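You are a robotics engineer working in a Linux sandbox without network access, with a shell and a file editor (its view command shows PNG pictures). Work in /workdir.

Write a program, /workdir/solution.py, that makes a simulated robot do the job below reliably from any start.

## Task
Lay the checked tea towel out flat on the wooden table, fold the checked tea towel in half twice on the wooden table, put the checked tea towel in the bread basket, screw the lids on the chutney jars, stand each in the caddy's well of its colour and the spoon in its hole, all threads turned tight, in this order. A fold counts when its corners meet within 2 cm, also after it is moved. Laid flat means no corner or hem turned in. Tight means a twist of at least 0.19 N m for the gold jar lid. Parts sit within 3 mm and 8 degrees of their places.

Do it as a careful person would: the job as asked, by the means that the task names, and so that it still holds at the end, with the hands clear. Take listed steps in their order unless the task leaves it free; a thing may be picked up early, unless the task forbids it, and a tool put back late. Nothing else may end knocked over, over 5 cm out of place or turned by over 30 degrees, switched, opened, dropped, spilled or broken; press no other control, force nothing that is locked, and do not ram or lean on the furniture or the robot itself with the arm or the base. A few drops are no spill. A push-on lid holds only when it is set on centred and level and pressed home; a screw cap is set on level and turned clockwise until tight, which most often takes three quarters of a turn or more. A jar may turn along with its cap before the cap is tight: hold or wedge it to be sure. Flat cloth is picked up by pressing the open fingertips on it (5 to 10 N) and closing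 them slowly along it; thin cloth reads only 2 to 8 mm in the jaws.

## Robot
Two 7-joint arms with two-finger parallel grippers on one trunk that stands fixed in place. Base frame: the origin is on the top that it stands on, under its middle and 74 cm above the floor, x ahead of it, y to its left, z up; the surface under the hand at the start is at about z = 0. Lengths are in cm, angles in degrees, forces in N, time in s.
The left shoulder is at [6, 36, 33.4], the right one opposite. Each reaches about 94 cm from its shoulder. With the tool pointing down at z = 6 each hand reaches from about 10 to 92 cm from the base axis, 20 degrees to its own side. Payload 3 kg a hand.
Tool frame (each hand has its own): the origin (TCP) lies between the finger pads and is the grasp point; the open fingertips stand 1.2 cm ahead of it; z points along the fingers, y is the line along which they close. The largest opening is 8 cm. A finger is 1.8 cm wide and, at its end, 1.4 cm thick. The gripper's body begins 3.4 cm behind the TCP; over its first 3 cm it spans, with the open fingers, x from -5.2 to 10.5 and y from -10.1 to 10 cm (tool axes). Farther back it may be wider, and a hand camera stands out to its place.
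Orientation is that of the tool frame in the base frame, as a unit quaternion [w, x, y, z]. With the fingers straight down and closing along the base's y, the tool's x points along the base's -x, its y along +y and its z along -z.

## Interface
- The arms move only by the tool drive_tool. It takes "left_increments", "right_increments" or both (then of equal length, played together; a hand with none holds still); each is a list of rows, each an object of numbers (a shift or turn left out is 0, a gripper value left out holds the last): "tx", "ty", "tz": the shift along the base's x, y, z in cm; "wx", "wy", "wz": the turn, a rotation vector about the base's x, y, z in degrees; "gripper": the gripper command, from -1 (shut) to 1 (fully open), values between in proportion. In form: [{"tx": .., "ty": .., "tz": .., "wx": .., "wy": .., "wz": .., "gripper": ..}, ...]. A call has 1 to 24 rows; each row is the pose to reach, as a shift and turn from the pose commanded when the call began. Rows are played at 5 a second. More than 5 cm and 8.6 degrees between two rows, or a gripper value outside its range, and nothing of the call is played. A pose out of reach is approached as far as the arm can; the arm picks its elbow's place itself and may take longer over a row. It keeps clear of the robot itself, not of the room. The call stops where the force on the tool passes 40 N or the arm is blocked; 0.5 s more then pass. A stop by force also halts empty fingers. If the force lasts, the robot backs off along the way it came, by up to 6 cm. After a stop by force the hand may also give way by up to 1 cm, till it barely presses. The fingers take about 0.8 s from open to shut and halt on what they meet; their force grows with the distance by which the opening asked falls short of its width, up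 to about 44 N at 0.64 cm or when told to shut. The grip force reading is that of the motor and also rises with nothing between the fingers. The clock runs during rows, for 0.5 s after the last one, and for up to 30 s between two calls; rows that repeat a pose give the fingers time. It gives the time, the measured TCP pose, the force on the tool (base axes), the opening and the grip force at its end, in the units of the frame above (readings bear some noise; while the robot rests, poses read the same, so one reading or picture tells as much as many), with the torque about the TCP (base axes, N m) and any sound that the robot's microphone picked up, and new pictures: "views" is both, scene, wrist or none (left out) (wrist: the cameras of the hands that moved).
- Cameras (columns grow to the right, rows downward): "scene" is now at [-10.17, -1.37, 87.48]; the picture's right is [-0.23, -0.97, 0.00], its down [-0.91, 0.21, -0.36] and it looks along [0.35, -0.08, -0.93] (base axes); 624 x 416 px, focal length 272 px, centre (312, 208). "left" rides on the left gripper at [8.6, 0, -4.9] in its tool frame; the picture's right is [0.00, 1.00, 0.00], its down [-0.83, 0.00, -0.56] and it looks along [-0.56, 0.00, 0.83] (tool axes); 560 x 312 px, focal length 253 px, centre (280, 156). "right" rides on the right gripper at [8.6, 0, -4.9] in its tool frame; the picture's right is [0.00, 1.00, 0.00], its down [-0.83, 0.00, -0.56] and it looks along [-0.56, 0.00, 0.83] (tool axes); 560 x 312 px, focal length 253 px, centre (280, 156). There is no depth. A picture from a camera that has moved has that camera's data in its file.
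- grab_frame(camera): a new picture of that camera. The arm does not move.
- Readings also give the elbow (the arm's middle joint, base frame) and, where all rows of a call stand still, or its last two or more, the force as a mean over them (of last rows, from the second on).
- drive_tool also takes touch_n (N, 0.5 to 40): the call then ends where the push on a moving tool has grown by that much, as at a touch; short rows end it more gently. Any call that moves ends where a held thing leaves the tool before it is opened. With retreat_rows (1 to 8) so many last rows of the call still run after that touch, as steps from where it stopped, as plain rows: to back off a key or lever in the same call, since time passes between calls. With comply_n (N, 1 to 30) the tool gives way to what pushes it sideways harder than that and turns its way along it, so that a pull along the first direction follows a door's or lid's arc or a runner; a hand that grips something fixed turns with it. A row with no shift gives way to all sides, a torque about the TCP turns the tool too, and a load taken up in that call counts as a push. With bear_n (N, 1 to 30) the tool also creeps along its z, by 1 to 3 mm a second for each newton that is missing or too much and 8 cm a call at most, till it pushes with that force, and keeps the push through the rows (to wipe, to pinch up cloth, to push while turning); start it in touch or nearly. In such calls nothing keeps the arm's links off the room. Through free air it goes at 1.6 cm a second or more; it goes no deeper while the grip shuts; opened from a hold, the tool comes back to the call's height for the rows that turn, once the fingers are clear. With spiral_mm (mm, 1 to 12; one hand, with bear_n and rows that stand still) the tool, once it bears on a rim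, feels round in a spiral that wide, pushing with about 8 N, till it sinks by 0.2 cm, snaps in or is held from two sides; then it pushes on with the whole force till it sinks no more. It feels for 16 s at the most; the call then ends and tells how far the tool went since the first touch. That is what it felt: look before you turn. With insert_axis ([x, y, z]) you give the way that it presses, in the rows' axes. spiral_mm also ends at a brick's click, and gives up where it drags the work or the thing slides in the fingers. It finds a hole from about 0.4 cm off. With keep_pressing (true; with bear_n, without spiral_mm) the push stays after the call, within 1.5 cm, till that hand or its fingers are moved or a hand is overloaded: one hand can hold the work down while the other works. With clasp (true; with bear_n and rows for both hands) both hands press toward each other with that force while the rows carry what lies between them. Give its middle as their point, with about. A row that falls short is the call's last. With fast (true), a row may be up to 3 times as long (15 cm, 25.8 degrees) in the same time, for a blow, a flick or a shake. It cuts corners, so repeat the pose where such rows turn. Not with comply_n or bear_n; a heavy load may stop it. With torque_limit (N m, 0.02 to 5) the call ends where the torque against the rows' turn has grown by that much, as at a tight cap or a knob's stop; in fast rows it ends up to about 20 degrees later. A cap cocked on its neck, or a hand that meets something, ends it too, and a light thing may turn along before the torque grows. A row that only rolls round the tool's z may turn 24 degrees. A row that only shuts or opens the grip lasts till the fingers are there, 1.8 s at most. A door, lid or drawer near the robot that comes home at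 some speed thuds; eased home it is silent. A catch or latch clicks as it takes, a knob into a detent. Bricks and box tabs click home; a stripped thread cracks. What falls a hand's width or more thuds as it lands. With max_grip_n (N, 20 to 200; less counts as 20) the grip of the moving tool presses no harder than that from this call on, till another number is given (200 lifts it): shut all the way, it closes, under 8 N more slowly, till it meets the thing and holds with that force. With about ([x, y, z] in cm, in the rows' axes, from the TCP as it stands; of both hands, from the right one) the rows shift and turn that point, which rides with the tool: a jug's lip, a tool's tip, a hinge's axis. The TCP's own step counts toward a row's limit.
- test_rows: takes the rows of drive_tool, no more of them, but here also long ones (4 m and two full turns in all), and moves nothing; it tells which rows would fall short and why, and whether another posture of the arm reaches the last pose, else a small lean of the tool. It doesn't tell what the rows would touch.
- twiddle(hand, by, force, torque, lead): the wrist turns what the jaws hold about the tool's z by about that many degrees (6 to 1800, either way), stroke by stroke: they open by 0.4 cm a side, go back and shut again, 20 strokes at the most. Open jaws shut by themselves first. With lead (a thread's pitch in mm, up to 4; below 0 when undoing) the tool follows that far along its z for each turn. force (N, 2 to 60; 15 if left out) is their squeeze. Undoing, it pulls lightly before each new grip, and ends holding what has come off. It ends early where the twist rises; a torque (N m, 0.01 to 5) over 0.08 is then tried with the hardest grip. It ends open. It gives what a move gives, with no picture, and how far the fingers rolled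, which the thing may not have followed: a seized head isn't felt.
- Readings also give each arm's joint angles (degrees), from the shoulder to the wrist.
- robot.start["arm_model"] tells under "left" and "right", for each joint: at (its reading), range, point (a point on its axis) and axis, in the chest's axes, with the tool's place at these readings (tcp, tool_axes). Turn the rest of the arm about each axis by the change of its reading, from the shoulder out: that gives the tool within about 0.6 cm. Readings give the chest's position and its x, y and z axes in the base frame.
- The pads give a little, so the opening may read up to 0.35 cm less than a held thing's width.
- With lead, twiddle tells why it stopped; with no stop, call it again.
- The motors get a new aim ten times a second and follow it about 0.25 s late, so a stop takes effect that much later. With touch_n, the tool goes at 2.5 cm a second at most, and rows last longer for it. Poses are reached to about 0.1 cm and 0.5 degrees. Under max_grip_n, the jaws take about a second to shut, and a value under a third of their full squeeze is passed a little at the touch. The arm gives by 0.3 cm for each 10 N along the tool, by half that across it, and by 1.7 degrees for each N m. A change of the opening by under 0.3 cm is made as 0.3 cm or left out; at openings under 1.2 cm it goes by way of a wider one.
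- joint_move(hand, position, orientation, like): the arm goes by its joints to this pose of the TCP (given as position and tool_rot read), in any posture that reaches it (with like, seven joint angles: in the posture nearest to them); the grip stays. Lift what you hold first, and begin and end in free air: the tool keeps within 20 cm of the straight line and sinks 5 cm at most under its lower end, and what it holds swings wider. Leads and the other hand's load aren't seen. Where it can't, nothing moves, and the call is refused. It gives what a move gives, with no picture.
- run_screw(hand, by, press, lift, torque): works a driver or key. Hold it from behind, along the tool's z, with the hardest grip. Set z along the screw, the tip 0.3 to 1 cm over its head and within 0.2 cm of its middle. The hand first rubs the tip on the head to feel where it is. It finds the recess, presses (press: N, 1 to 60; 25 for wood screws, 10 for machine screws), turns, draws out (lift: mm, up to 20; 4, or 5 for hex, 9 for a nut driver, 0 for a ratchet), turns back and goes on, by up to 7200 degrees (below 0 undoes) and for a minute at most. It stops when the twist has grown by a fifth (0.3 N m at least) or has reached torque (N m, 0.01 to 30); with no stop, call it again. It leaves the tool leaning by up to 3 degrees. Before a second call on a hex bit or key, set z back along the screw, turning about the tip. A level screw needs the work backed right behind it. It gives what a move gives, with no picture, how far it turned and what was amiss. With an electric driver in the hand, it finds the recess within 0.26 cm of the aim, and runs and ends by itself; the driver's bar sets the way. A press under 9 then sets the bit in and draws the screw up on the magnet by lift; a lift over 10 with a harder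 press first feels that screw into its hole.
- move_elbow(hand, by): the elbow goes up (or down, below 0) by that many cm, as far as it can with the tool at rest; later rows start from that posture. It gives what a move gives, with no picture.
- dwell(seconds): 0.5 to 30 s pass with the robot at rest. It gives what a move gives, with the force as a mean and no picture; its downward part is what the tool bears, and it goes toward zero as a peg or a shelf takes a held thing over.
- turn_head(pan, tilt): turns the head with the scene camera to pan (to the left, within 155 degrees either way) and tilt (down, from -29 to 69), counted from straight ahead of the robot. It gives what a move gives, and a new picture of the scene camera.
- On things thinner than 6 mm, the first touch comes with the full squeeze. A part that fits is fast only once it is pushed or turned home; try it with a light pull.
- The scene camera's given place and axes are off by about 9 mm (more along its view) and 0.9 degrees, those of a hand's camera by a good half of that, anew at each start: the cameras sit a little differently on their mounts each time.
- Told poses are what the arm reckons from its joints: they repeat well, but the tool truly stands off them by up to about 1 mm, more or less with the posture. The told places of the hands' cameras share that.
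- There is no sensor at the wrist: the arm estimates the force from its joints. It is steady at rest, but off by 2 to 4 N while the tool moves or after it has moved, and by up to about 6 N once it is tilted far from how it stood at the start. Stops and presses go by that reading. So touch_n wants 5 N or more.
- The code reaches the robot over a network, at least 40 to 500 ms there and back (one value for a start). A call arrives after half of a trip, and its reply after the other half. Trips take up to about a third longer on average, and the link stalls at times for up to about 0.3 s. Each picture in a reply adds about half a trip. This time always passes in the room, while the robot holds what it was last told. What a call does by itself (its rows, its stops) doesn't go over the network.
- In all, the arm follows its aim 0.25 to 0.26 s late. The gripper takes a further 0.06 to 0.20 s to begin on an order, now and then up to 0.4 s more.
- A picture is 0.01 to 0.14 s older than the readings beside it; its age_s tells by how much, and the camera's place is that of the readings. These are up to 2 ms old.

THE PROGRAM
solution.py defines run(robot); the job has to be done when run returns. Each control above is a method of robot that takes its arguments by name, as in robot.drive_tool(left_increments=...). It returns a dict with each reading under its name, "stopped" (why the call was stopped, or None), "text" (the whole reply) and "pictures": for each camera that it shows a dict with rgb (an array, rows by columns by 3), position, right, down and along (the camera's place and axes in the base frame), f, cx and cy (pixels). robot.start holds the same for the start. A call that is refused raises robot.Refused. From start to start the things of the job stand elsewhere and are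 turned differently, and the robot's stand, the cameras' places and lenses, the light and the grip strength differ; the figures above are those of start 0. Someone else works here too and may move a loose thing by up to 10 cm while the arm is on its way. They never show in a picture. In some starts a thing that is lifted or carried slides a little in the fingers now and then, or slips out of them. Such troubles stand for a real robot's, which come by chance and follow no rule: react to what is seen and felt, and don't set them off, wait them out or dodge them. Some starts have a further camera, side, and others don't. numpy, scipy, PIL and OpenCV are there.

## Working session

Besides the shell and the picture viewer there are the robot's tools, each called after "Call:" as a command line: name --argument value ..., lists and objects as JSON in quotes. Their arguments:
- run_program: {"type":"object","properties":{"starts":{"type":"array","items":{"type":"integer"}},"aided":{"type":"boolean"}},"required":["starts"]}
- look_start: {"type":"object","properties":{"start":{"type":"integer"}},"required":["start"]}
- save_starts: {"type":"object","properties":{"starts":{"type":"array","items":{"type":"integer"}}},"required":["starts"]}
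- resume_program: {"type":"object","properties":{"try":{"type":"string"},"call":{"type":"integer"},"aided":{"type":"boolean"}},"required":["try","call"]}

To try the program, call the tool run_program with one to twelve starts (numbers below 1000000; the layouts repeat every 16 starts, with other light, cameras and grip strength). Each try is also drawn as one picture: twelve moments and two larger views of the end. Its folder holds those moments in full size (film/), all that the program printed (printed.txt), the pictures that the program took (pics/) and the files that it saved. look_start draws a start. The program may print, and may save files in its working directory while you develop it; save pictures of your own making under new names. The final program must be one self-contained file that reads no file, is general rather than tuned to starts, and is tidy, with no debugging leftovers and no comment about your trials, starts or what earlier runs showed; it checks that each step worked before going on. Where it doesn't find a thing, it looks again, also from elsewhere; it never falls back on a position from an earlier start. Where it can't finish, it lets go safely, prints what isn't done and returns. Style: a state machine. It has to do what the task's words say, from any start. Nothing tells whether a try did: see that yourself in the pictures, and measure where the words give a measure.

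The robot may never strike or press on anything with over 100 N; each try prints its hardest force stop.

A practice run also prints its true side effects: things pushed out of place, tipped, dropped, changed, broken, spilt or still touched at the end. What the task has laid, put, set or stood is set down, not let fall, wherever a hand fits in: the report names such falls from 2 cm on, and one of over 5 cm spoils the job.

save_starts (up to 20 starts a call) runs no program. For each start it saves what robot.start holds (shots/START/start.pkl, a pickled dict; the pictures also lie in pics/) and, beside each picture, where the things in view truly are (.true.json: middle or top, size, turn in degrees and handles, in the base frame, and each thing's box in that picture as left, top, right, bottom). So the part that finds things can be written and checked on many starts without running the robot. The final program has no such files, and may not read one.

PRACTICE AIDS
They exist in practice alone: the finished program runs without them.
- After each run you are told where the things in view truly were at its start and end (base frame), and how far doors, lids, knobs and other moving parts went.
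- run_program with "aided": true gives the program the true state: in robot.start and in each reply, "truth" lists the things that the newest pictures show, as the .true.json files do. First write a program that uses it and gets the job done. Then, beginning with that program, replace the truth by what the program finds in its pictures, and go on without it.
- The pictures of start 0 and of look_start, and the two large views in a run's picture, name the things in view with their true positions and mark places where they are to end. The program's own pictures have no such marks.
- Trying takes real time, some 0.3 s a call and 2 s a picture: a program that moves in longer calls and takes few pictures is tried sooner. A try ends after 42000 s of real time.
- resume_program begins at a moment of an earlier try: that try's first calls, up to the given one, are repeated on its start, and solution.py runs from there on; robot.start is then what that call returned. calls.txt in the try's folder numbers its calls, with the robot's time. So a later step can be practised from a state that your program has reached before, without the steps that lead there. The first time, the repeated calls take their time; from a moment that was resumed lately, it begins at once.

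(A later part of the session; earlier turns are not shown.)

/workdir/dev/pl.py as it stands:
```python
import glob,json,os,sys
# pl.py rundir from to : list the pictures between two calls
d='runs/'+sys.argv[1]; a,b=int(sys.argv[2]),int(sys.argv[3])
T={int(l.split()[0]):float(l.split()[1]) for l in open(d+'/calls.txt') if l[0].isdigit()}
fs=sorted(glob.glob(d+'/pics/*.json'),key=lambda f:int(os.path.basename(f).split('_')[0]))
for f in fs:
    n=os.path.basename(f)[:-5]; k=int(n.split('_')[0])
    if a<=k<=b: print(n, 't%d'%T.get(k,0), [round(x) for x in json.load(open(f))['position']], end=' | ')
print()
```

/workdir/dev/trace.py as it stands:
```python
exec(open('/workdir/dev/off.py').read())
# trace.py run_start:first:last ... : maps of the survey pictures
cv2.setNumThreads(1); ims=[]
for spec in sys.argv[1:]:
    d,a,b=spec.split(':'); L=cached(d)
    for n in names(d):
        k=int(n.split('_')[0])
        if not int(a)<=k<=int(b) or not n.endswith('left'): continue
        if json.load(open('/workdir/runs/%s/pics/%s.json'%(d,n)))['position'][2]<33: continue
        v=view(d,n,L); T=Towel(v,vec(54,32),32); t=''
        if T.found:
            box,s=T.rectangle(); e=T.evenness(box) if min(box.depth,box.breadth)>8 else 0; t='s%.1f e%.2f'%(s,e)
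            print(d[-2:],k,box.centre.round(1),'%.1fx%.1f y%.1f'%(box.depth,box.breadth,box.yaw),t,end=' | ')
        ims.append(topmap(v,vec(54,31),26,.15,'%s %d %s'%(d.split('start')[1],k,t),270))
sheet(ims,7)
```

Call:
run_program --starts '[117,118,119,120,121,122,123,124,125,126,127,128]'

```text
start 117: the program ran to its end; ended at 859 s after 521 calls; force stops 0; side effects: none; picture: runs/215_start117/film.png
truly, at the start (base frame, cm): checked tea towel middle [22.6, -24.2, 1.8], its own corners [[19.6, -16.6, 0.1], [14.1, -22.2, 2.0], [29.0, -35.4, 0.3], [36.9, -20.6, 0.1]], 31% lying open; wooden table top [36.9, -26.2, 0.0], turned -90.0 degrees; bread basket top [17.9, -57.8, 0.5], turned -83.0 degrees; wooden caddy middle [19.7, 2.0, 1.2], turned -118.0 degrees; cilantro chutney jar middle [31.1, 17.5, 3.0], turned -90.0 degrees; tomato chutney jar middle [23.3, 17.5, 3.0], turned -90.0 degrees; chutney spoon middle [19.4, 14.3, 6.3], turned -90.0 degrees; gold jar lid middle [15.5, 17.5, 1.1], turned -90.0 degrees; gold jar lid middle [7.7, 17.5, 1.1], turned -90.0 degrees; leaflet middle [63.0, -19.5, 13.3], turned -85.0 degrees; bread basket middle [17.9, -57.8, 2.0], turned -83.0 degrees
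truly, at the end (base frame, cm): checked tea towel middle [19.0, -58.4, 0.8], its own corners [[26.3, -49.0, 0.8], [26.5, -48.8, 0.6], [25.9, -48.8, 1.5], [26.4, -48.8, 0.9]], 26% lying open; wooden table top [36.9, -26.2, 0.0], turned -90.0 degrees; bread basket top [17.9, -57.8, 0.5], turned -83.0 degrees; wooden caddy middle [19.8, 1.9, 1.2], turned -118.0 degrees; cilantro chutney jar middle [16.5, 3.6, 3.2], turned 128.0 degrees; tomato chutney jar middle [23.1, 0.1, 3.2], turned 96.0 degrees; chutney spoon middle [18.5, -0.7, 6.5], turned -111.0 degrees; gold jar lid middle [16.5, 3.6, 5.5], turned 79.0 degrees; gold jar lid middle [23.1, 0.1, 5.5], turned 75.0 degrees; bread basket middle [17.9, -57.8, 2.0], turned -83.0 degrees
The job is done.

start 118: the program ran to its end; ended at 921 s after 508 calls; force stops 0; side effects: none; picture: runs/215_start118/film.png
truly, at the start (base frame, cm): checked tea towel middle [22.6, -24.2, 1.8], its own corners [[19.6, -16.6, 0.1], [14.1, -22.2, 2.0], [29.0, -35.4, 0.3], [36.9, -20.6, 0.1]], 31% lying open; wooden table top [36.9, -26.2, 0.0], turned -90.0 degrees; bread basket top [22.2, -57.5, 0.5], turned -87.0 degrees; wooden caddy middle [20.6, 4.2, 1.2], turned -80.0 degrees; cilantro chutney jar middle [31.3, 18.7, 3.0], turned -92.0 degrees; tomato chutney jar middle [23.5, 18.9, 3.0], turned -92.0 degrees; chutney spoon middle [19.5, 15.8, 6.3], turned -92.0 degrees; gold jar lid middle [15.7, 19.1, 1.1], turned -92.0 degrees; gold jar lid middle [7.9, 19.3, 1.1], turned -92.0 degrees; leaflet middle [63.0, -21.8, 13.3], turned -87.0 degrees; bread basket middle [22.2, -57.5, 2.0], turned -87.0 degrees
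truly, at the end (base frame, cm): checked tea towel middle [23.1, -57.9, 0.9], its own corners [[31.2, -49.1, 0.8], [31.1, -48.9, 0.6], [30.9, -49.2, 2.1], [31.4, -49.2, 0.9]], 26% lying open; wooden table top [36.9, -26.2, 0.0], turned -90.0 degrees; bread basket top [22.2, -57.5, 0.5], turned -87.0 degrees; wooden caddy middle [20.7, 4.1, 1.2], turned -80.0 degrees; cilantro chutney jar middle [17.0, 3.6, 3.2], turned 73.0 degrees; tomato chutney jar middle [24.4, 4.7, 3.2], turned 153.0 degrees; chutney spoon middle [21.1, 1.2, 6.5], turned -76.0 degrees; gold jar lid middle [17.0, 3.6, 5.5], turned 25.0 degrees; gold jar lid middle [24.4, 4.7, 5.5], turned 135.0 degrees; bread basket middle [22.2, -57.5, 2.0], turned -87.0 degrees; leaflet middle [63.0, -21.8, 13.3], turned -87.0 degrees
The job is done.

start 119: the program ran to its end; ended at 977 s after 532 calls; force stops 0; side effects: none; picture: runs/215_start119/film.png
truly, at the start (base frame, cm): checked tea towel middle [22.6, -24.2, 1.8], its own corners [[19.6, -16.6, 0.1], [14.1, -22.2, 2.0], [29.0, -35.4, 0.3], [36.9, -20.6, 0.1]], 31% lying open; wooden table top [36.9, -26.2, 0.0], turned -90.0 degrees; wooden caddy middle [18.1, 4.0, 1.2], turned -104.0 degrees; cilantro chutney jar middle [30.9, 20.2, 3.0], turned -84.0 degrees; tomato chutney jar middle [23.2, 19.4, 3.0], turned -84.0 degrees; chutney spoon middle [19.6, 15.8, 6.3], turned -84.0 degrees; gold jar lid middle [15.4, 18.5, 1.1], turned -84.0 degrees; gold jar lid middle [7.7, 17.6, 1.1], turned -84.0 degrees; leaflet middle [64.2, -19.4, 13.3], turned -94.0 degrees; bread basket middle [18.5, -58.3, 2.0], turned -86.0 degrees
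truly, at the end (base frame, cm): checked tea towel middle [19.2, -59.1, 0.9], its own corners [[27.4, -50.3, 0.8], [27.5, -50.3, 0.7], [27.0, -50.0, 1.5], [27.4, -50.1, 1.0]], 26% lying open; wooden table top [36.9, -26.2, 0.0], turned -90.0 degrees; wooden caddy middle [18.1, 4.0, 1.2], turned -104.0 degrees; cilantro chutney jar middle [14.6, 4.9, 3.2], turned 54.0 degrees; tomato chutney jar middle [21.8, 3.1, 3.2], turned 54.0 degrees; chutney spoon middle [17.4, 1.1, 6.5], turned -95.0 degrees; gold jar lid middle [14.6, 4.9, 5.5], turned -6.0 degrees; gold jar lid middle [21.8, 3.1, 5.5], turned 36.0 degrees; bread basket middle [18.5, -58.3, 2.0], turned -86.0 degrees
straighten_spoon: the left hand fell short of [16.4, -1.8, 16.3, -110.7, -43.6, -0.1]
The job is done.

start 120: the program ran to its end; ended at 2689 s after 1510 calls; force stops 0; side effects: none; picture: runs/215_start120/film.png
truly, at the start (base frame, cm): checked tea towel middle [22.6, -24.2, 1.8], its own corners [[19.6, -16.6, 0.1], [14.1, -22.2, 2.0], [29.0, -35.4, 0.3], [36.9, -20.6, 0.1]], 31% lying open; wooden table top [36.9, -26.2, 0.0], turned -90.0 degrees; bread basket top [20.0, -59.3, 0.5], turned -90.0 degrees; wooden caddy middle [23.3, 1.8, 1.2], turned -78.0 degrees; cilantro chutney jar middle [31.3, 21.7, 3.0], turned -84.0 degrees; tomato chutney jar middle [23.5, 20.9, 3.0], turned -84.0 degrees; chutney spoon middle [19.9, 17.3, 6.3], turned -84.0 degrees; gold jar lid middle [15.7, 20.1, 1.1], turned -84.0 degrees; gold jar lid middle [8.0, 19.3, 1.1], turned -84.0 degrees; leaflet middle [65.6, -23.4, 13.3], turned -94.0 degrees; bread basket middle [20.0, -59.3, 2.0], turned -90.0 degrees
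truly, at the end (base frame, cm): checked tea towel middle [55.9, 29.0, 0.9], its own corners [[67.7, 46.5, 0.1], [44.1, 45.5, 0.1], [50.9, 8.8, 0.4], [66.0, 14.6, 0.1]], 60% lying open; wooden table top [36.9, -26.2, 0.0], turned -90.0 degrees; bread basket top [20.0, -59.3, 0.5], turned -90.0 degrees; wooden caddy middle [23.3, 1.8, 1.2], turned -78.0 degrees; cilantro chutney jar middle [31.3, 21.7, 3.0], turned -84.0 degrees; tomato chutney jar middle [23.5, 20.9, 3.0], turned -84.0 degrees; chutney spoon middle [19.9, 17.3, 6.3], turned -84.0 degrees; gold jar lid middle [15.7, 20.1, 1.1], turned -84.0 degrees; gold jar lid middle [8.0, 19.3, 1.1], turned -84.0 degrees; bread basket middle [20.0, -59.3, 2.0], turned -90.0 degrees; leaflet middle [65.6, -23.4, 13.3], turned -94.0 degrees
ay_flat: the towel is no longer where it was
lay_flat: the towel is no longer where it was
lay_flat: the towel is no longer where it was
lay_flat: the towel is no longer where it was
lay_flat: the towel is no longer where it was
lay_flat: the towel is no longer where it was
lay_flat: the towel is no longer where it was
lay_flat: the towel is no longer where it was
lay_flat: the towel is no longer where it was
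lay_flat: the towel is no longer where it was
lay_flat: the towel is no longer where it was
lay_flat: the towel is no longer where it was
lay_flat: the towel is no longer where it was
lay_flat: the towel is no longer where it was
lay_flat: the towel is no longer where it was
lay_flat: the towel is no longer where it was
lay_flat: the towel is no longer where it was
lay_flat: the towel is no longer where it was
lay_flat: the towel is no longer where it was
lay_flat: the towel is no longer where it was
lay_flat: the towel is no longer where it was
lay_flat: the towel is no longer where it was
lay_flat: the towel is no longer where it was
lay_flat: the towel is no longer where it was
lay_flat: the towel is no longer where it was
lay_flat: the towel is no longer where it was
lay_flat: the towel is no longer where it was
lay_flat: the towel is no longer where it was
lay_flat: the towel is no longer where it was
lay_flat: the towel is no longer where it was
lay_flat: the towel is no longer where it was
lay_flat: the towel is no longer where it was
lay_flat: the towel is no longer where it was
lay_flat: the towel is no longer where it was
lay_flat: the towel is no longer where it was
lay_flat: the towel is no longer where it was
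lay_flat: the towel is no longer where it was
lay_flat: the towel is no longer where it was
lay_flat: the towel is no longer where it was
lay_flat: the towel is no longer where it was
lay_flat: the towel is no longer where it was
lay_flat: the towel is no longer where it was
lay_flat: the towel is no longer where it was
lay_flat: the towel is no longer where it was
lay_flat: the towel is no longer where it was
lay_flat: the towel is no longer where it was
lay_flat: the towel is no longer where it was
lay_flat: the towel is no longer where it was
Not done: laying the towel flat; folding the towel once; folding the towel again; putting the towel in the basket; screwing the lid on the green jar; screwing the lid on the red jar; standing the green jar in its well; standing the red jar in its well; standing the spoon upright in its hole.

start 121: the program ran to its end; ended at 990 s after 657 calls; force stops 0; side effects: none; picture: runs/215_start121/film.png
truly, at the start (base frame, cm): checked tea towel middle [22.6, -24.2, 1.8], its own corners [[19.6, -16.6, 0.1], [14.1, -22.2, 2.0], [29.0, -35.4, 0.3], [36.9, -20.6, 0.1]], 31% lying open; wooden table top [36.9, -26.2, 0.0], turned -90.0 degrees; bread basket top [21.0, -57.7, 0.5], turned -86.0 degrees; wooden caddy middle [20.8, 2.0, 1.2], turned -101.0 degrees; cilantro chutney jar middle [31.1, 17.5, 3.0], turned -90.0 degrees; tomato chutney jar middle [23.3, 17.5, 3.0], turned -90.0 degrees; chutney spoon middle [19.4, 14.3, 6.3], turned -90.0 degrees; gold jar lid middle [15.5, 17.5, 1.1], turned -90.0 degrees; gold jar lid middle [7.7, 17.5, 1.1], turned -90.0 degrees; leaflet middle [63.1, -25.7, 13.3], turned -81.0 degrees; bread basket middle [21.0, -57.7, 2.0], turned -86.0 degrees
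truly, at the end (base frame, cm): checked tea towel middle [22.4, -57.7, 1.1], its own corners [[30.7, -50.0, 0.7], [31.0, -50.2, 0.6], [30.4, -49.6, 1.7], [30.9, -50.0, 0.8]], 25% lying open; wooden table top [36.9, -26.2, 0.0], turned -90.0 degrees; bread basket top [21.0, -57.7, 0.5], turned -86.0 degrees; wooden caddy middle [21.0, 1.9, 1.2], turned -101.0 degrees; cilantro chutney jar middle [17.4, 2.6, 3.2], turned 142.0 degrees; tomato chutney jar middle [24.7, 1.2, 3.2], turned 47.0 degrees; chutney spoon middle [20.5, -1.0, 6.5], turned -87.0 degrees; gold jar lid middle [17.4, 2.6, 5.5], turned 92.0 degrees; gold jar lid middle [24.7, 1.2, 5.5], turned 29.0 degrees; bread basket middle [21.0, -57.7, 2.0], turned -86.0 degrees; leaflet middle [63.1, -25.7, 13.3], turned -81.0 degrees
stand_jar: stopped in row 3 (right hand): the held thing left the tool
The job is done.

start 122: the program ran to its end; ended at 884 s after 515 calls; force stops 0; side effects: none; picture: runs/215_start122/film.png
truly, at the start (base frame, cm): checked tea towel middle [22.6, -24.2, 1.8], its own corners [[19.6, -16.6, 0.1], [14.1, -22.2, 2.0], [29.0, -35.4, 0.3], [36.9, -20.6, 0.1]], 31% lying open; wooden table top [36.9, -26.2, 0.0], turned -90.0 degrees; bread basket top [21.6, -58.2, 0.5], turned -94.0 degrees; wooden caddy middle [24.1, 3.7, 1.2], turned -100.0 degrees; cilantro chutney jar middle [31.3, 16.7, 3.0], turned -95.0 degrees; tomato chutney jar middle [23.5, 17.3, 3.0], turned -95.0 degrees; chutney spoon middle [19.3, 14.5, 6.3], turned -95.0 degrees; gold jar lid middle [15.7, 18.0, 1.1], turned -95.0 degrees; gold jar lid middle [8.0, 18.6, 1.1], turned -95.0 degrees; leaflet middle [66.2, -22.7, 13.3], turned -88.0 degrees; bread basket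 middle [21.6, -58.2, 2.0], turned -94.0 degrees
truly, at the end (base frame, cm): checked tea towel middle [23.4, -58.8, 1.1], its own corners [[32.5, -51.7, 0.8], [32.7, -51.6, 0.6], [32.2, -51.5, 1.6], [32.6, -52.0, 0.9]], 25% lying open; wooden table top [36.9, -26.2, 0.0], turned -90.0 degrees; bread basket top [21.6, -58.2, 0.5], turned -94.0 degrees; wooden caddy middle [24.2, 3.7, 1.2], turned -100.0 degrees; cilantro chutney jar middle [20.5, 4.4, 3.2], turned 43.0 degrees; tomato chutney jar middle [27.8, 3.1, 3.2], turned 43.0 degrees; chutney spoon middle [23.7, 0.9, 6.5], turned -96.0 degrees; gold jar lid middle [20.5, 4.4, 5.5], turned 3.0 degrees; gold jar lid middle [27.8, 3.1, 5.5], turned 25.0 degrees; bread basket middle [21.6, -58.2, 2.0], turned -94.0 degrees
The job is done.

start 123: the program ran to its end; ended at 868 s after 514 calls; force stops 0; side effects: none; picture: runs/215_start123/film.png
truly, at the start (base frame, cm): checked tea towel middle [22.6, -24.2, 1.8], its own corners [[19.6, -16.6, 0.1], [14.1, -22.2, 2.0], [28.9, -35.4, 0.3], [36.9, -20.6, 0.1]], 31% lying open; wooden table top [36.9, -26.2, 0.0], turned -90.0 degrees; bread basket top [20.9, -57.5, 0.5], turned -91.0 degrees; wooden caddy middle [23.4, 5.2, 1.2], turned -103.0 degrees; cilantro chutney jar middle [31.3, 18.0, 3.0], turned -89.0 degrees; tomato chutney jar middle [23.5, 18.0, 3.0], turned -89.0 degrees; chutney spoon middle [19.6, 14.7, 6.3], turned -89.0 degrees; gold jar lid middle [15.7, 17.9, 1.1], turned -89.0 degrees; gold jar lid middle [7.9, 17.8, 1.1], turned -89.0 degrees; leaflet middle [65.8, -23.5, 13.3], turned -91.0 degrees; bread basket middle [20.9, -57.5, 2.0], turned -91.0 degrees
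truly, at the end (base frame, cm): checked tea towel middle [22.5, -57.9, 1.2], its own corners [[31.2, -49.8, 0.8], [31.2, -49.7, 0.6], [30.7, -50.1, 1.3], [31.2, -50.5, 0.9]], 26% lying open; wooden table top [36.9, -26.2, 0.0], turned -90.0 degrees; bread basket top [20.9, -57.5, 0.5], turned -91.0 degrees; wooden caddy middle [23.4, 5.1, 1.2], turned -103.0 degrees; cilantro chutney jar middle [19.8, 5.9, 3.2], turned 48.0 degrees; tomato chutney jar middle [27.1, 4.2, 3.2], turned 48.0 degrees; chutney spoon middle [22.8, 2.2, 6.5], turned -96.0 degrees; gold jar lid middle [19.8, 5.9, 5.5], turned -1.0 degrees; gold jar lid middle [27.1, 4.2, 5.5], turned 30.0 degrees; bread basket middle [20.9, -57.5, 2.0], turned -91.0 degrees; leaflet middle [65.8, -23.5, 13.3], turned -91.0 degrees
The job is done.

start 124: the program ran to its end; ended at 951 s after 487 calls; force stops 0; side effects: none; picture: runs/215_start124/film.png
truly, at the start (base frame, cm): checked tea towel middle [22.6, -24.2, 1.8], its own corners [[19.6, -16.6, 0.1], [14.1, -22.2, 2.0], [29.0, -35.4, 0.3], [36.9, -20.6, 0.1]], 31% lying open; wooden table top [36.9, -26.2, 0.0], turned -90.0 degrees; bread basket top [22.8, -56.3, 0.5], turned -83.0 degrees; wooden caddy middle [22.7, 3.1, 1.2], turned -76.0 degrees; cilantro chutney jar middle [31.1, 17.5, 3.0], turned -90.0 degrees; tomato chutney jar middle [23.3, 17.5, 3.0], turned -90.0 degrees; chutney spoon middle [19.4, 14.3, 6.3], turned -90.0 degrees; gold jar lid middle [15.5, 17.5, 1.1], turned -90.0 degrees; gold jar lid middle [7.7, 17.5, 1.1], turned -90.0 degrees; leaflet middle [65.8, -21.2, 13.3], turned -92.0 degrees; bread basket middle [22.8, -56.3, 2.0], turned -83.0 degrees
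truly, at the end (base frame, cm): checked tea towel middle [24.5, -56.9, 0.9], its own corners [[32.1, -47.4, 1.0], [32.1, -47.4, 0.8], [31.7, -47.6, 1.5], [32.2, -47.9, 1.1]], 26% lying open; wooden table top [36.9, -26.2, 0.0], turned -90.0 degrees; bread basket top [22.8, -56.3, 0.5], turned -83.0 degrees; wooden caddy middle [22.7, 3.0, 1.2], turned -76.0 degrees; cilantro chutney jar middle [19.1, 2.1, 3.2], turned 52.0 degrees; tomato chutney jar middle [26.4, 3.9, 3.2], turned 53.0 degrees; chutney spoon middle [23.4, 0.2, 6.5], turned -66.0 degrees; gold jar lid middle [19.1, 2.1, 5.5], turned -3.0 degrees; gold jar lid middle [26.4, 3.9, 5.5], turned 28.0 degrees; bread basket middle [22.8, -56.3, 2.0], turned -83.0 degrees
The job is done.

start 125: the program ran to its end; ended at 847 s after 512 calls; force stops 0; side effects: none; picture: runs/215_start125/film.png
truly, at the start (base frame, cm): checked tea towel middle [22.6, -24.2, 1.8], its own corners [[19.6, -16.6, 0.1], [14.1, -22.2, 2.0], [29.0, -35.4, 0.3], [36.9, -20.6, 0.1]], 31% lying open; wooden table top [36.9, -26.2, 0.0], turned -90.0 degrees; bread basket top [20.9, -58.8, 0.5], turned -92.0 degrees; wooden caddy middle [21.2, 2.3, 1.2], turned -99.0 degrees; cilantro chutney jar middle [30.9, 23.8, 3.0], turned -78.0 degrees; tomato chutney jar middle [23.3, 22.2, 3.0], turned -78.0 degrees; chutney spoon middle [20.2, 18.2, 6.3], turned -78.0 degrees; gold jar lid middle [15.7, 20.6, 1.1], turned -78.0 degrees; gold jar lid middle [8.0, 18.9, 1.1], turned -78.0 degrees; bread basket middle [20.9, -58.8, 2.0], turned -92.0 degrees; leaflet middle [62.4, -24.8, 13.3], turned -96.0 degrees
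truly, at the end (base frame, cm): checked tea towel middle [21.7, -59.4, 0.9], its own corners [[30.5, -51.2, 0.8], [30.7, -51.3, 0.6], [30.1, -51.0, 1.8], [30.5, -51.2, 0.9]], 26% lying open; wooden table top [36.9, -26.2, 0.0], turned -90.0 degrees; bread basket top [20.9, -58.8, 0.5], turned -92.0 degrees; wooden caddy middle [21.4, 2.1, 1.2], turned -98.0 degrees; cilantro chutney jar middle [17.7, 2.6, 3.2], turned 59.0 degrees; tomato chutney jar middle [25.0, 1.6, 3.2], turned 59.0 degrees; chutney spoon middle [21.0, -0.8, 6.5], turned -95.0 degrees; gold jar lid middle [17.7, 2.6, 5.5], turned 1.0 degrees; gold jar lid middle [25.0, 1.6, 5.5], turned 42.0 degrees; bread basket middle [20.9, -58.8, 2.0], turned -92.0 degrees; leaflet middle [62.4, -24.8, 13.3], turned -96.0 degrees
The job is done.

start 126: the program ran to its end; ended at 1060 s after 540 calls; force stops 0; side effects: none; picture: runs/215_start126/film.png
truly, at the start (base frame, cm): checked tea towel middle [22.6, -24.2, 1.8], its own corners [[19.6, -16.6, 0.1], [14.1, -22.2, 2.0], [29.0, -35.4, 0.3], [36.9, -20.6, 0.1]], 31% lying open; wooden table top [36.9, -26.2, 0.0], turned -90.0 degrees; wooden caddy middle [21.1, 2.8, 1.2], turned -120.0 degrees; cilantro chutney jar middle [31.3, 21.0, 3.0], turned -84.0 degrees; tomato chutney jar middle [23.6, 20.3, 3.0], turned -84.0 degrees; chutney spoon middle [20.0, 16.7, 6.3], turned -84.0 degrees; gold jar lid middle [15.8, 19.5, 1.1], turned -84.0 degrees; gold jar lid middle [8.0, 18.7, 1.1], turned -84.0 degrees; leaflet middle [65.0, -21.6, 13.3], turned -87.0 degrees; bread basket middle [19.6, -56.9, 2.0], turned -84.0 degrees
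truly, at the end (base frame, cm): checked tea towel middle [20.8, -57.5, 0.9], its own corners [[28.2, -47.9, 0.9], [28.5, -48.0, 0.8], [27.8, -48.0, 1.7], [28.3, -48.2, 1.1]], 26% lying open; wooden table top [36.9, -26.2, 0.0], turned -90.0 degrees; wooden caddy middle [21.2, 2.8, 1.2], turned -120.0 degrees; cilantro chutney jar middle [18.0, 4.5, 3.2], turned 53.0 degrees; tomato chutney jar middle [24.4, 0.9, 3.2], turned 50.0 degrees; chutney spoon middle [19.7, 0.3, 6.5], turned -114.0 degrees; gold jar lid middle [18.0, 4.5, 5.5], turned 3.0 degrees; gold jar lid middle [24.4, 0.9, 5.5], turned 35.0 degrees; bread basket middle [19.6, -56.9, 2.0], turned -84.0 degrees
The job is done.

start 127: the program ran to its end; ended at 848 s after 526 calls; force stops 0; side effects: none; picture: runs/215_start127/film.png
truly, at the start (base frame, cm): checked tea towel middle [22.6, -24.2, 1.8], its own corners [[19.6, -16.6, 0.1], [14.1, -22.2, 2.0], [29.0, -35.4, 0.3], [36.9, -20.6, 0.1]], 31% lying open; wooden table top [36.9, -26.2, 0.0], turned -90.0 degrees; bread basket top [20.7, -57.3, 0.5], turned -81.0 degrees; wooden caddy middle [20.0, 4.3, 1.2], turned -101.0 degrees; cilantro chutney jar middle [31.1, 17.5, 3.0], turned -90.0 degrees; tomato chutney jar middle [23.3, 17.5, 3.0], turned -90.0 degrees; chutney spoon middle [19.4, 14.3, 6.3], turned -90.0 degrees; gold jar lid middle [15.5, 17.5, 1.1], turned -90.0 degrees; gold jar lid middle [7.7, 17.5, 1.1], turned -90.0 degrees; leaflet middle [63.1, -20.4, 13.3], turned -88.0 degrees; bread basket middle [20.7, -57.3, 2.0], turned -81.0 degrees
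truly, at the end (base frame, cm): checked tea towel middle [22.4, -57.9, 0.9], its own corners [[30.2, -48.7, 0.8], [30.4, -49.0, 0.7], [29.4, -48.2, 1.6], [30.4, -48.7, 0.9]], 26% lying open; wooden table top [36.9, -26.2, 0.0], turned -90.0 degrees; bread basket top [20.7, -57.3, 0.5], turned -81.0 degrees; wooden caddy middle [20.0, 4.2, 1.2], turned -100.0 degrees; cilantro chutney jar middle [16.4, 4.8, 3.2], turned 64.0 degrees; tomato chutney jar middle [23.7, 3.6, 3.2], turned 45.0 degrees; chutney spoon middle [19.6, 1.4, 6.5], turned -95.0 degrees; gold jar lid middle [16.4, 4.8, 5.5], turned 16.0 degrees; gold jar lid middle [23.7, 3.6, 5.5], turned 29.0 degrees; bread basket middle [20.7, -57.3, 2.0], turned -81.0 degrees
straighten_spoon: the left hand fell short of [18.5, -1.9, 16.3, -107.8, -47.1, 0.0]
The job is done.

start 128: the program ran to its end; ended at 899 s after 485 calls; force stops 0; side effects: none; picture: runs/215_start128/film.png
truly, at the start (base frame, cm): checked tea towel middle [22.6, -24.2, 1.8], its own corners [[19.6, -16.6, 0.1], [14.1, -22.2, 2.0], [29.0, -35.4, 0.3], [36.9, -20.6, 0.1]], 31% lying open; wooden table top [36.9, -26.2, 0.0], turned -90.0 degrees; bread basket top [20.7, -56.4, 0.5], turned -77.0 degrees; wooden caddy middle [22.1, 2.3, 1.2], turned -101.0 degrees; cilantro chutney jar middle [30.8, 18.6, 3.0], turned -85.0 degrees; tomato chutney jar middle [23.0, 18.0, 3.0], turned -85.0 degrees; chutney spoon middle [19.4, 14.4, 6.3], turned -85.0 degrees; gold jar lid middle [15.2, 17.3, 1.1], turned -85.0 degrees; gold jar lid middle [7.4, 16.6, 1.1], turned -85.0 degrees; bread basket middle [20.7, -56.4, 2.0], turned -77.0 degrees; leaflet middle [64.6, -24.0, 13.3], turned -90.0 degrees
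truly, at the end (base frame, cm): checked tea towel middle [22.3, -56.8, 0.9], its own corners [[28.5, -46.6, 0.8], [28.7, -46.2, 0.7], [28.1, -46.8, 2.1], [28.6, -46.8, 1.0]], 26% lying open; wooden table top [36.9, -26.2, 0.0], turned -90.0 degrees; bread basket top [20.7, -56.4, 0.5], turned -77.0 degrees; wooden caddy middle [22.2, 2.2, 1.2], turned -101.0 degrees; cilantro chutney jar middle [18.5, 2.9, 3.2], turned 50.0 degrees; tomato chutney jar middle [25.8, 1.5, 3.2], turned 52.0 degrees; chutney spoon middle [21.6, -0.7, 6.5], turned -99.0 degrees; gold jar lid middle [18.5, 2.9, 5.5], turned 2.0 degrees; gold jar lid middle [25.8, 1.5, 5.5], turned 44.0 degrees; bread basket middle [20.7, -56.4, 2.0], turned -77.0 degrees; leaflet middle [64.6, -24.0, 13.3], turned -90.0 degrees
The job is done.
```

```bash
cd /workdir; sort runs/215_start120/printed.txt | uniq -c | cut -c1-150; python3 dev/pl.py 215_start120 100 260; sed -n 55,135p src/d_towel.py
```

```text
      1 Not done: laying the towel flat; folding the towel once; folding the towel again; putting the towel in the basket; screwing the lid on the gre
     54 lay_flat: the towel is no longer where it was
      6 stroke_corner: there is no room for the hand at the towel
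106_right t191 [46, 14, 32] | 110_right t198 [47, 9, 18] | 119_right t219 [47, 9, 18] | 137_left t253 [50, 29, 47] | 140_left t258 [52, 35, 18] | 168_left t328 [50, 29, 47] | 175_left t342 [42, 49, 18] | 176_right t342 [59, 6, 20] | 198_left t404 [50, 29, 47] | 201_left t409 [50, 29, 47] | 209_left t424 [50, 29, 47] | 218_left t437 [50, 29, 47] | 224_left t446 [47, 59, 18] | 225_right t447 [41, 7, 18] | 245_left t470 [50, 29, 47] | 254_left t486 [50, 29, 47] | 


class Towel:
    """The towel as one picture shows it, mapped onto the level z. Its red checks tell it from other things."""

    def __init__(self, view, near, reach=32.0, z=0.15, last_row=FINGER_ROW):
        grid = self.grid = Grid(near - reach, near + reach, 0.14)
        colours = view.sample(grid.xy, z)
        seen = np.isfinite(colours[..., 0]) & (view.project(with_height(grid.xy, z))[..., 1] < last_row)
        red, yellow = (np.where(seen, tint, 0).astype(np.float32)
                       for tint in view.tint(cv2.GaussianBlur(np.nan_to_num(colours), (0, 0), 1.0)))
        self.redness = red
        spots = cv2.morphologyEx(((red > 0.12) & (red - yellow > 0.3)).astype(np.uint8), cv2.MORPH_OPEN, grid.disc(0.3))
        labels, count = ndimage.label(cv2.dilate(spots, grid.disc(2.2)))
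        numbers = [ndimage.label(spots * (labels == label))[1] for label in range(1, count + 1)]
        self.found = max(numbers, default=0) >= 3
        if not self.found:
            return
        mask = self.cloth_around(spots * (labels == 1 + np.argmax(numbers)), red, yellow, seen)
        contour = max(cv2.findContours(mask, cv2.RETR_EXTERNAL, cv2.CHAIN_APPROX_NONE)[0], key=cv2.contourArea)
        self.mask = cv2.drawContours(np.zeros_like(mask), [contour], 0, 1, cv2.FILLED)
        self.soft_mask = cv2.GaussianBlur(self.mask.astype(np.float32), (0, 0), 1.0)
        self.outline = grid.low + grid.cell * contour[:, 0]
        self.centre = grid.xy[self.mask > 0].mean(axis=0)
        self.area = self.mask.sum() * grid.cell ** 2
        self.in_sight = cv2.erode(seen.astype(np.uint8), grid.disc(0.7), borderValue=0)
        self.rim = self.outline[self.in_sight[contour[:, 0, 1], contour[:, 0, 0]] > 0]
        self.whole = len(self.rim) == len(self.outline)

    def cloth_around(self, spots, red, yellow, seen):
        """Tells cloth from the wood next to it, even where that shines."""
        grid = self.grid
        distance = ndimage.distance_transform_edt(spots == 0) * grid.cell
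        core = cv2.morphologyEx(spots, cv2.MORPH_CLOSE, grid.disc(2.4)) > 0
        shade = woodiness(red, yellow)
        cloth = grid.mean_where(shade, core & (cv2.dilate(spots, grid.disc(0.3)) == 0), 2.0)
        shade = np.minimum(shade - cloth, 0.3)
        wood = grid.mean_over(cv2.dilate(grid.mean_over(shade * seen, 0.4), grid.disc(1.5)), 0.8)
        for _ in range(3):
            mask = seen & (((shade < wood / 2) & (distance < 3.4)) | (core & (shade < 0.09)))
            mask = cv2.morphologyEx(mask.astype(np.uint8), cv2.MORPH_OPEN, grid.disc(0.15))
            bare = seen & (ndimage.binary_fill_holes(cv2.dilate(mask, grid.disc(0.3))) == 0) & (shade > 0.02)
            wood = grid.mean_where(shade, bare, 0.6)
        filled = ndimage.binary_fill_holes(mask).astype(np.uint8)
        return filled & cv2.dilate(cv2.morphologyEx(filled, cv2.MORPH_OPEN, grid.disc(0.9)), grid.disc(0.45))

    def corners(self, least=0.72):
        """The true corners that lie flat and free, the clearest first."""
        cover = self.grid.at(self.grid.mean_over(self.mask, 2.0), self.outline)
        peaks = (cover == ndimage.minimum_filter1d(cover, 31, mode="wrap")) & (cover > 0.15) & (cover < 0.4)
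        peaks &= self.grid.at(self.in_sight, self.outline) > 0.9
        fitted = sorted((self.fit_corner(xy) for xy in self.outline[peaks]), key=lambda corner: -corner.likeness)
        return [corner for i, corner in enumerate(fitted)
                if corner.likeness > least and all(norm(corner.xy - other.xy) > 2 for other in fitted[:i])]

    def inward_at(self, xy, radius):
        close = (self.mask > 0) & (np.linalg.norm(self.grid.xy - xy, axis=2) < radius)
        return heading(self.grid.xy[close].mean(axis=0) - xy)

    def fit_corner(self, guess):
        """Fits two square edges to the outline here and compares the cloth between them with the weave."""
        steps = np.arange(0.3, 4.6, 0.3)
        rim = np.concatenate([np.c_[steps, 0 * steps + gap] for gap in (0.2, 0.45, -0.2, -0.45)])
        rim, side = np.r_[rim, rim[:, ::-1]], np.tile(np.sign(rim[:, 1]), 2)
        shifts, inward = np.arange(-0.75, 0.76, 0.15), self.inward_at(guess, 3.5)
        places = guess + np.array(list(itertools.product(shifts, shifts)))
        best = (-1.0,)
        for angle in inward + np.arange(-12, 12.1, 2):
            edges = np.array([toward(angle - 45), toward(angle + 45)])
            fits = (2 * self.grid.at(self.soft_mask, places[:, None] + rim @ edges) - 1) @ side / len(side)
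            best = max(best, (fits.max(), angle, places[fits.argmax()], edges), key=lambda trial: trial[0])
        fit, angle, xy, edges = best
        patch = np.array(list(itertools.product(steps, steps)))
        weaves = np.array([checks(*(patch + CHECK * vec(*phase)).T) for phase in itertools.product((0, 1), (0, 1))])
        return Corner(xy, angle, min(fit, correlation(weaves, self.grid.at(self.redness, xy + patch @ edges)).max()))

    def edge_end(self, corner, side):
        """The corner at the end of a straight long edge, though it be rumpled; or None. `side` is 1 for the left edge."""
        xy, way, step = corner.xy, toward(corner.inward + 45 * side), LENGTH / 8
        for _ in range(7):
            ring = self.outline[np.abs(np.linalg.norm(self.outline - xy, axis=1) - step) < 0.11] - xy
```

```bash
cd /workdir; uniq -c runs/215_start120/printed.txt | cut -c1-90; python3 dev/trace.py 215_start120:100:1100
```

```text
      6 stroke_corner: there is no room for the hand at the towel
     54 lay_flat: the towel is no longer where it was
      1 Not done: laying the towel flat; folding the towel once; folding the towel again; 
20 137 [47.8 27. ] 18.8x37.2 y3.9 s9.0 e0.15 | 20 168 [57.1 28.4] 24.3x32.6 y10.0 s5.2 e0.28 | 20 198 [51.9 27.4] 30.7x39.6 y-7.7 s1.6 e0.78 | 20 201 [52.  27.4] 30.8x39.7 y-7.6 s1.7 e0.78 | 20 209 [55.6 27.2] 31.6x39.1 y-8.9 s1.9 e0.88 | 20 218 [56.8 30.7] 31.2x40.1 y-7.6 s1.7 e0.88 | 20 245 [55. 29.] 31.5x39.9 y0.2 s1.6 e0.83 | 20 254 [58.9 29.2] 31.9x39.5 y-0.2 s2.1 e0.91 | 20 264 [58.9 29.2] 31.9x39.5 y-0.2 s2.1 e0.90 | 20 275 [58.9 29.2] 31.9x39.5 y-0.1 s2.0 e0.90 | 20 285 [58.9 29.2] 31.9x39.5 y-0.1 s2.0 e0.91 | 20 294 [54.6 32.8] 31.8x39.5 y-0.2 s1.6 e0.92 | 20 320 [55.1 29.4] 31.6x39.9 y0.6 s1.6 e0.84 | 20 328 [59.1 29.6] 32.0x39.6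 y0.1 s2.1 e0.91 | 20 340 [59.1 29.6] 31.9x39.6 y0.2 s2.0 e0.91 | 20 350 [59.1 29.6] 31.9x39.5 y0.2 s2.1 e0.91 | 20 360 [59.1 29.5] 31.9x39.6 y0.2 s2.0 e0.91 | 20 369 [54.9 32.8] 31.8x39.6 y0.1 s1.6 e0.91 | 20 403 [49.6 29.1] 19.5x37.0 y1.5 s8.1 e0.15 | 20 412 [49.5 28. ] 19.4x38.9 y-0.0 s8.4 e0.16 | 20 454 [48.5 28.6] 18.8x37.9 y2.4 s8.1 e0.14 | 20 481 [56.2 28.5] 23.8x33.4 y1.1 s7.2 e0.14 | 20 502 [56.2 28.5] 23.8x33.4 y1.1 s7.1 e0.14 | 20 522 [56.2 28.6] 23.8x33.3 y1.1 s7.1 e0.14 | 20 543 [56.1 28.5] 23.9x33.4 y1.0 s7.4 e0.14 | 20 564 [56.2 28.5] 23.8x33.4 y1.1 s7.1 e0.15 | 20 584 [56.2 28.6] 23.8x33.3 y1.1 s7.1 e0.14 | 20 605 [56.1 28.5] 23.8x33.5 y1.1 s7.2 e0.13 | 20 625 [56.1 28.4] 23.9x33.4 y1.0 s7.3 e0.13 | 20 646 [56.2 28.5] 23.8x33.5 y1.1 s7.3 e0.13 | 20 666 [56.1 28.5] 23.9x33.5 y1.0 s7.2 e0.14 | 20 687 [56.1 28.5] 23.9x33.5 y1.0 s7.3 e0.13 | 20 707 [56.2 28.5] 23.8x33.4 y1.0 s7.2 e0.14 | 20 728 [56.2 28.5] 23.8x33.4 y1.1 s7.3 e0.14 | 20 748 [56.2 28.5] 23.8x33.5 y1.1 s7.3 e0.14 | 20 769 [56.2 28.6] 23.8x33.3 y1.1 s7.2 e0.14 | 20 789 [56.2 28.5] 23.8x33.4 y1.0 s7.2 e0.14 | 20 810 [56.1 28.5] 23.8x33.4 y1.0 s7.2 e0.14 | 20 830 [56.2 28.5] 23.8x33.4 y1.0 s7.2 e0.14 | 20 851 [56.2 28.5] 23.8x33.4 y1.1 s7.1 e0.14 | 20 871 [56.2 28.6] 23.7x33.3 y1.0 s7.1 e0.15 | 20 891 [56.2 28.6] 23.7x33.3 y1.1 s7.1 e0.13 | 20 912 [56.2 28.5] 23.8x33.5 y1.1 s7.1 e0.14 | 20 932 [56.1 28.5] 23.9x33.4 y1.1 s7.1 e0.14 | 20 953 [56.2 28.5] 23.8x33.5 y1.1 s7.4 e0.14 | 20 973 [56.2 28.5] 23.8x33.4 y1.1 s7.1 e0.14 | 20 993 [56.2 28.6] 23.8x33.3 y1.2 s7.1 e0.14 | 20 1014 [56.1 28.6] 23.9x33.3 y1.0 s7.2 e0.12 | 20 1034 [56.1 28.5] 23.9x33.5 y1.0 s7.2 e0.12 | 20 1054 [56.2 28.5] 23.8x33.4 y1.1 s7.1 e0.15 | 20 1075 [56.2 28.6] 23.8x33.3 y1.1 s7.3 e0.14 | 20 1095 [56.1 28.5] 23.8x33.5 y1.0 s7.2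 e0.14 | 
```

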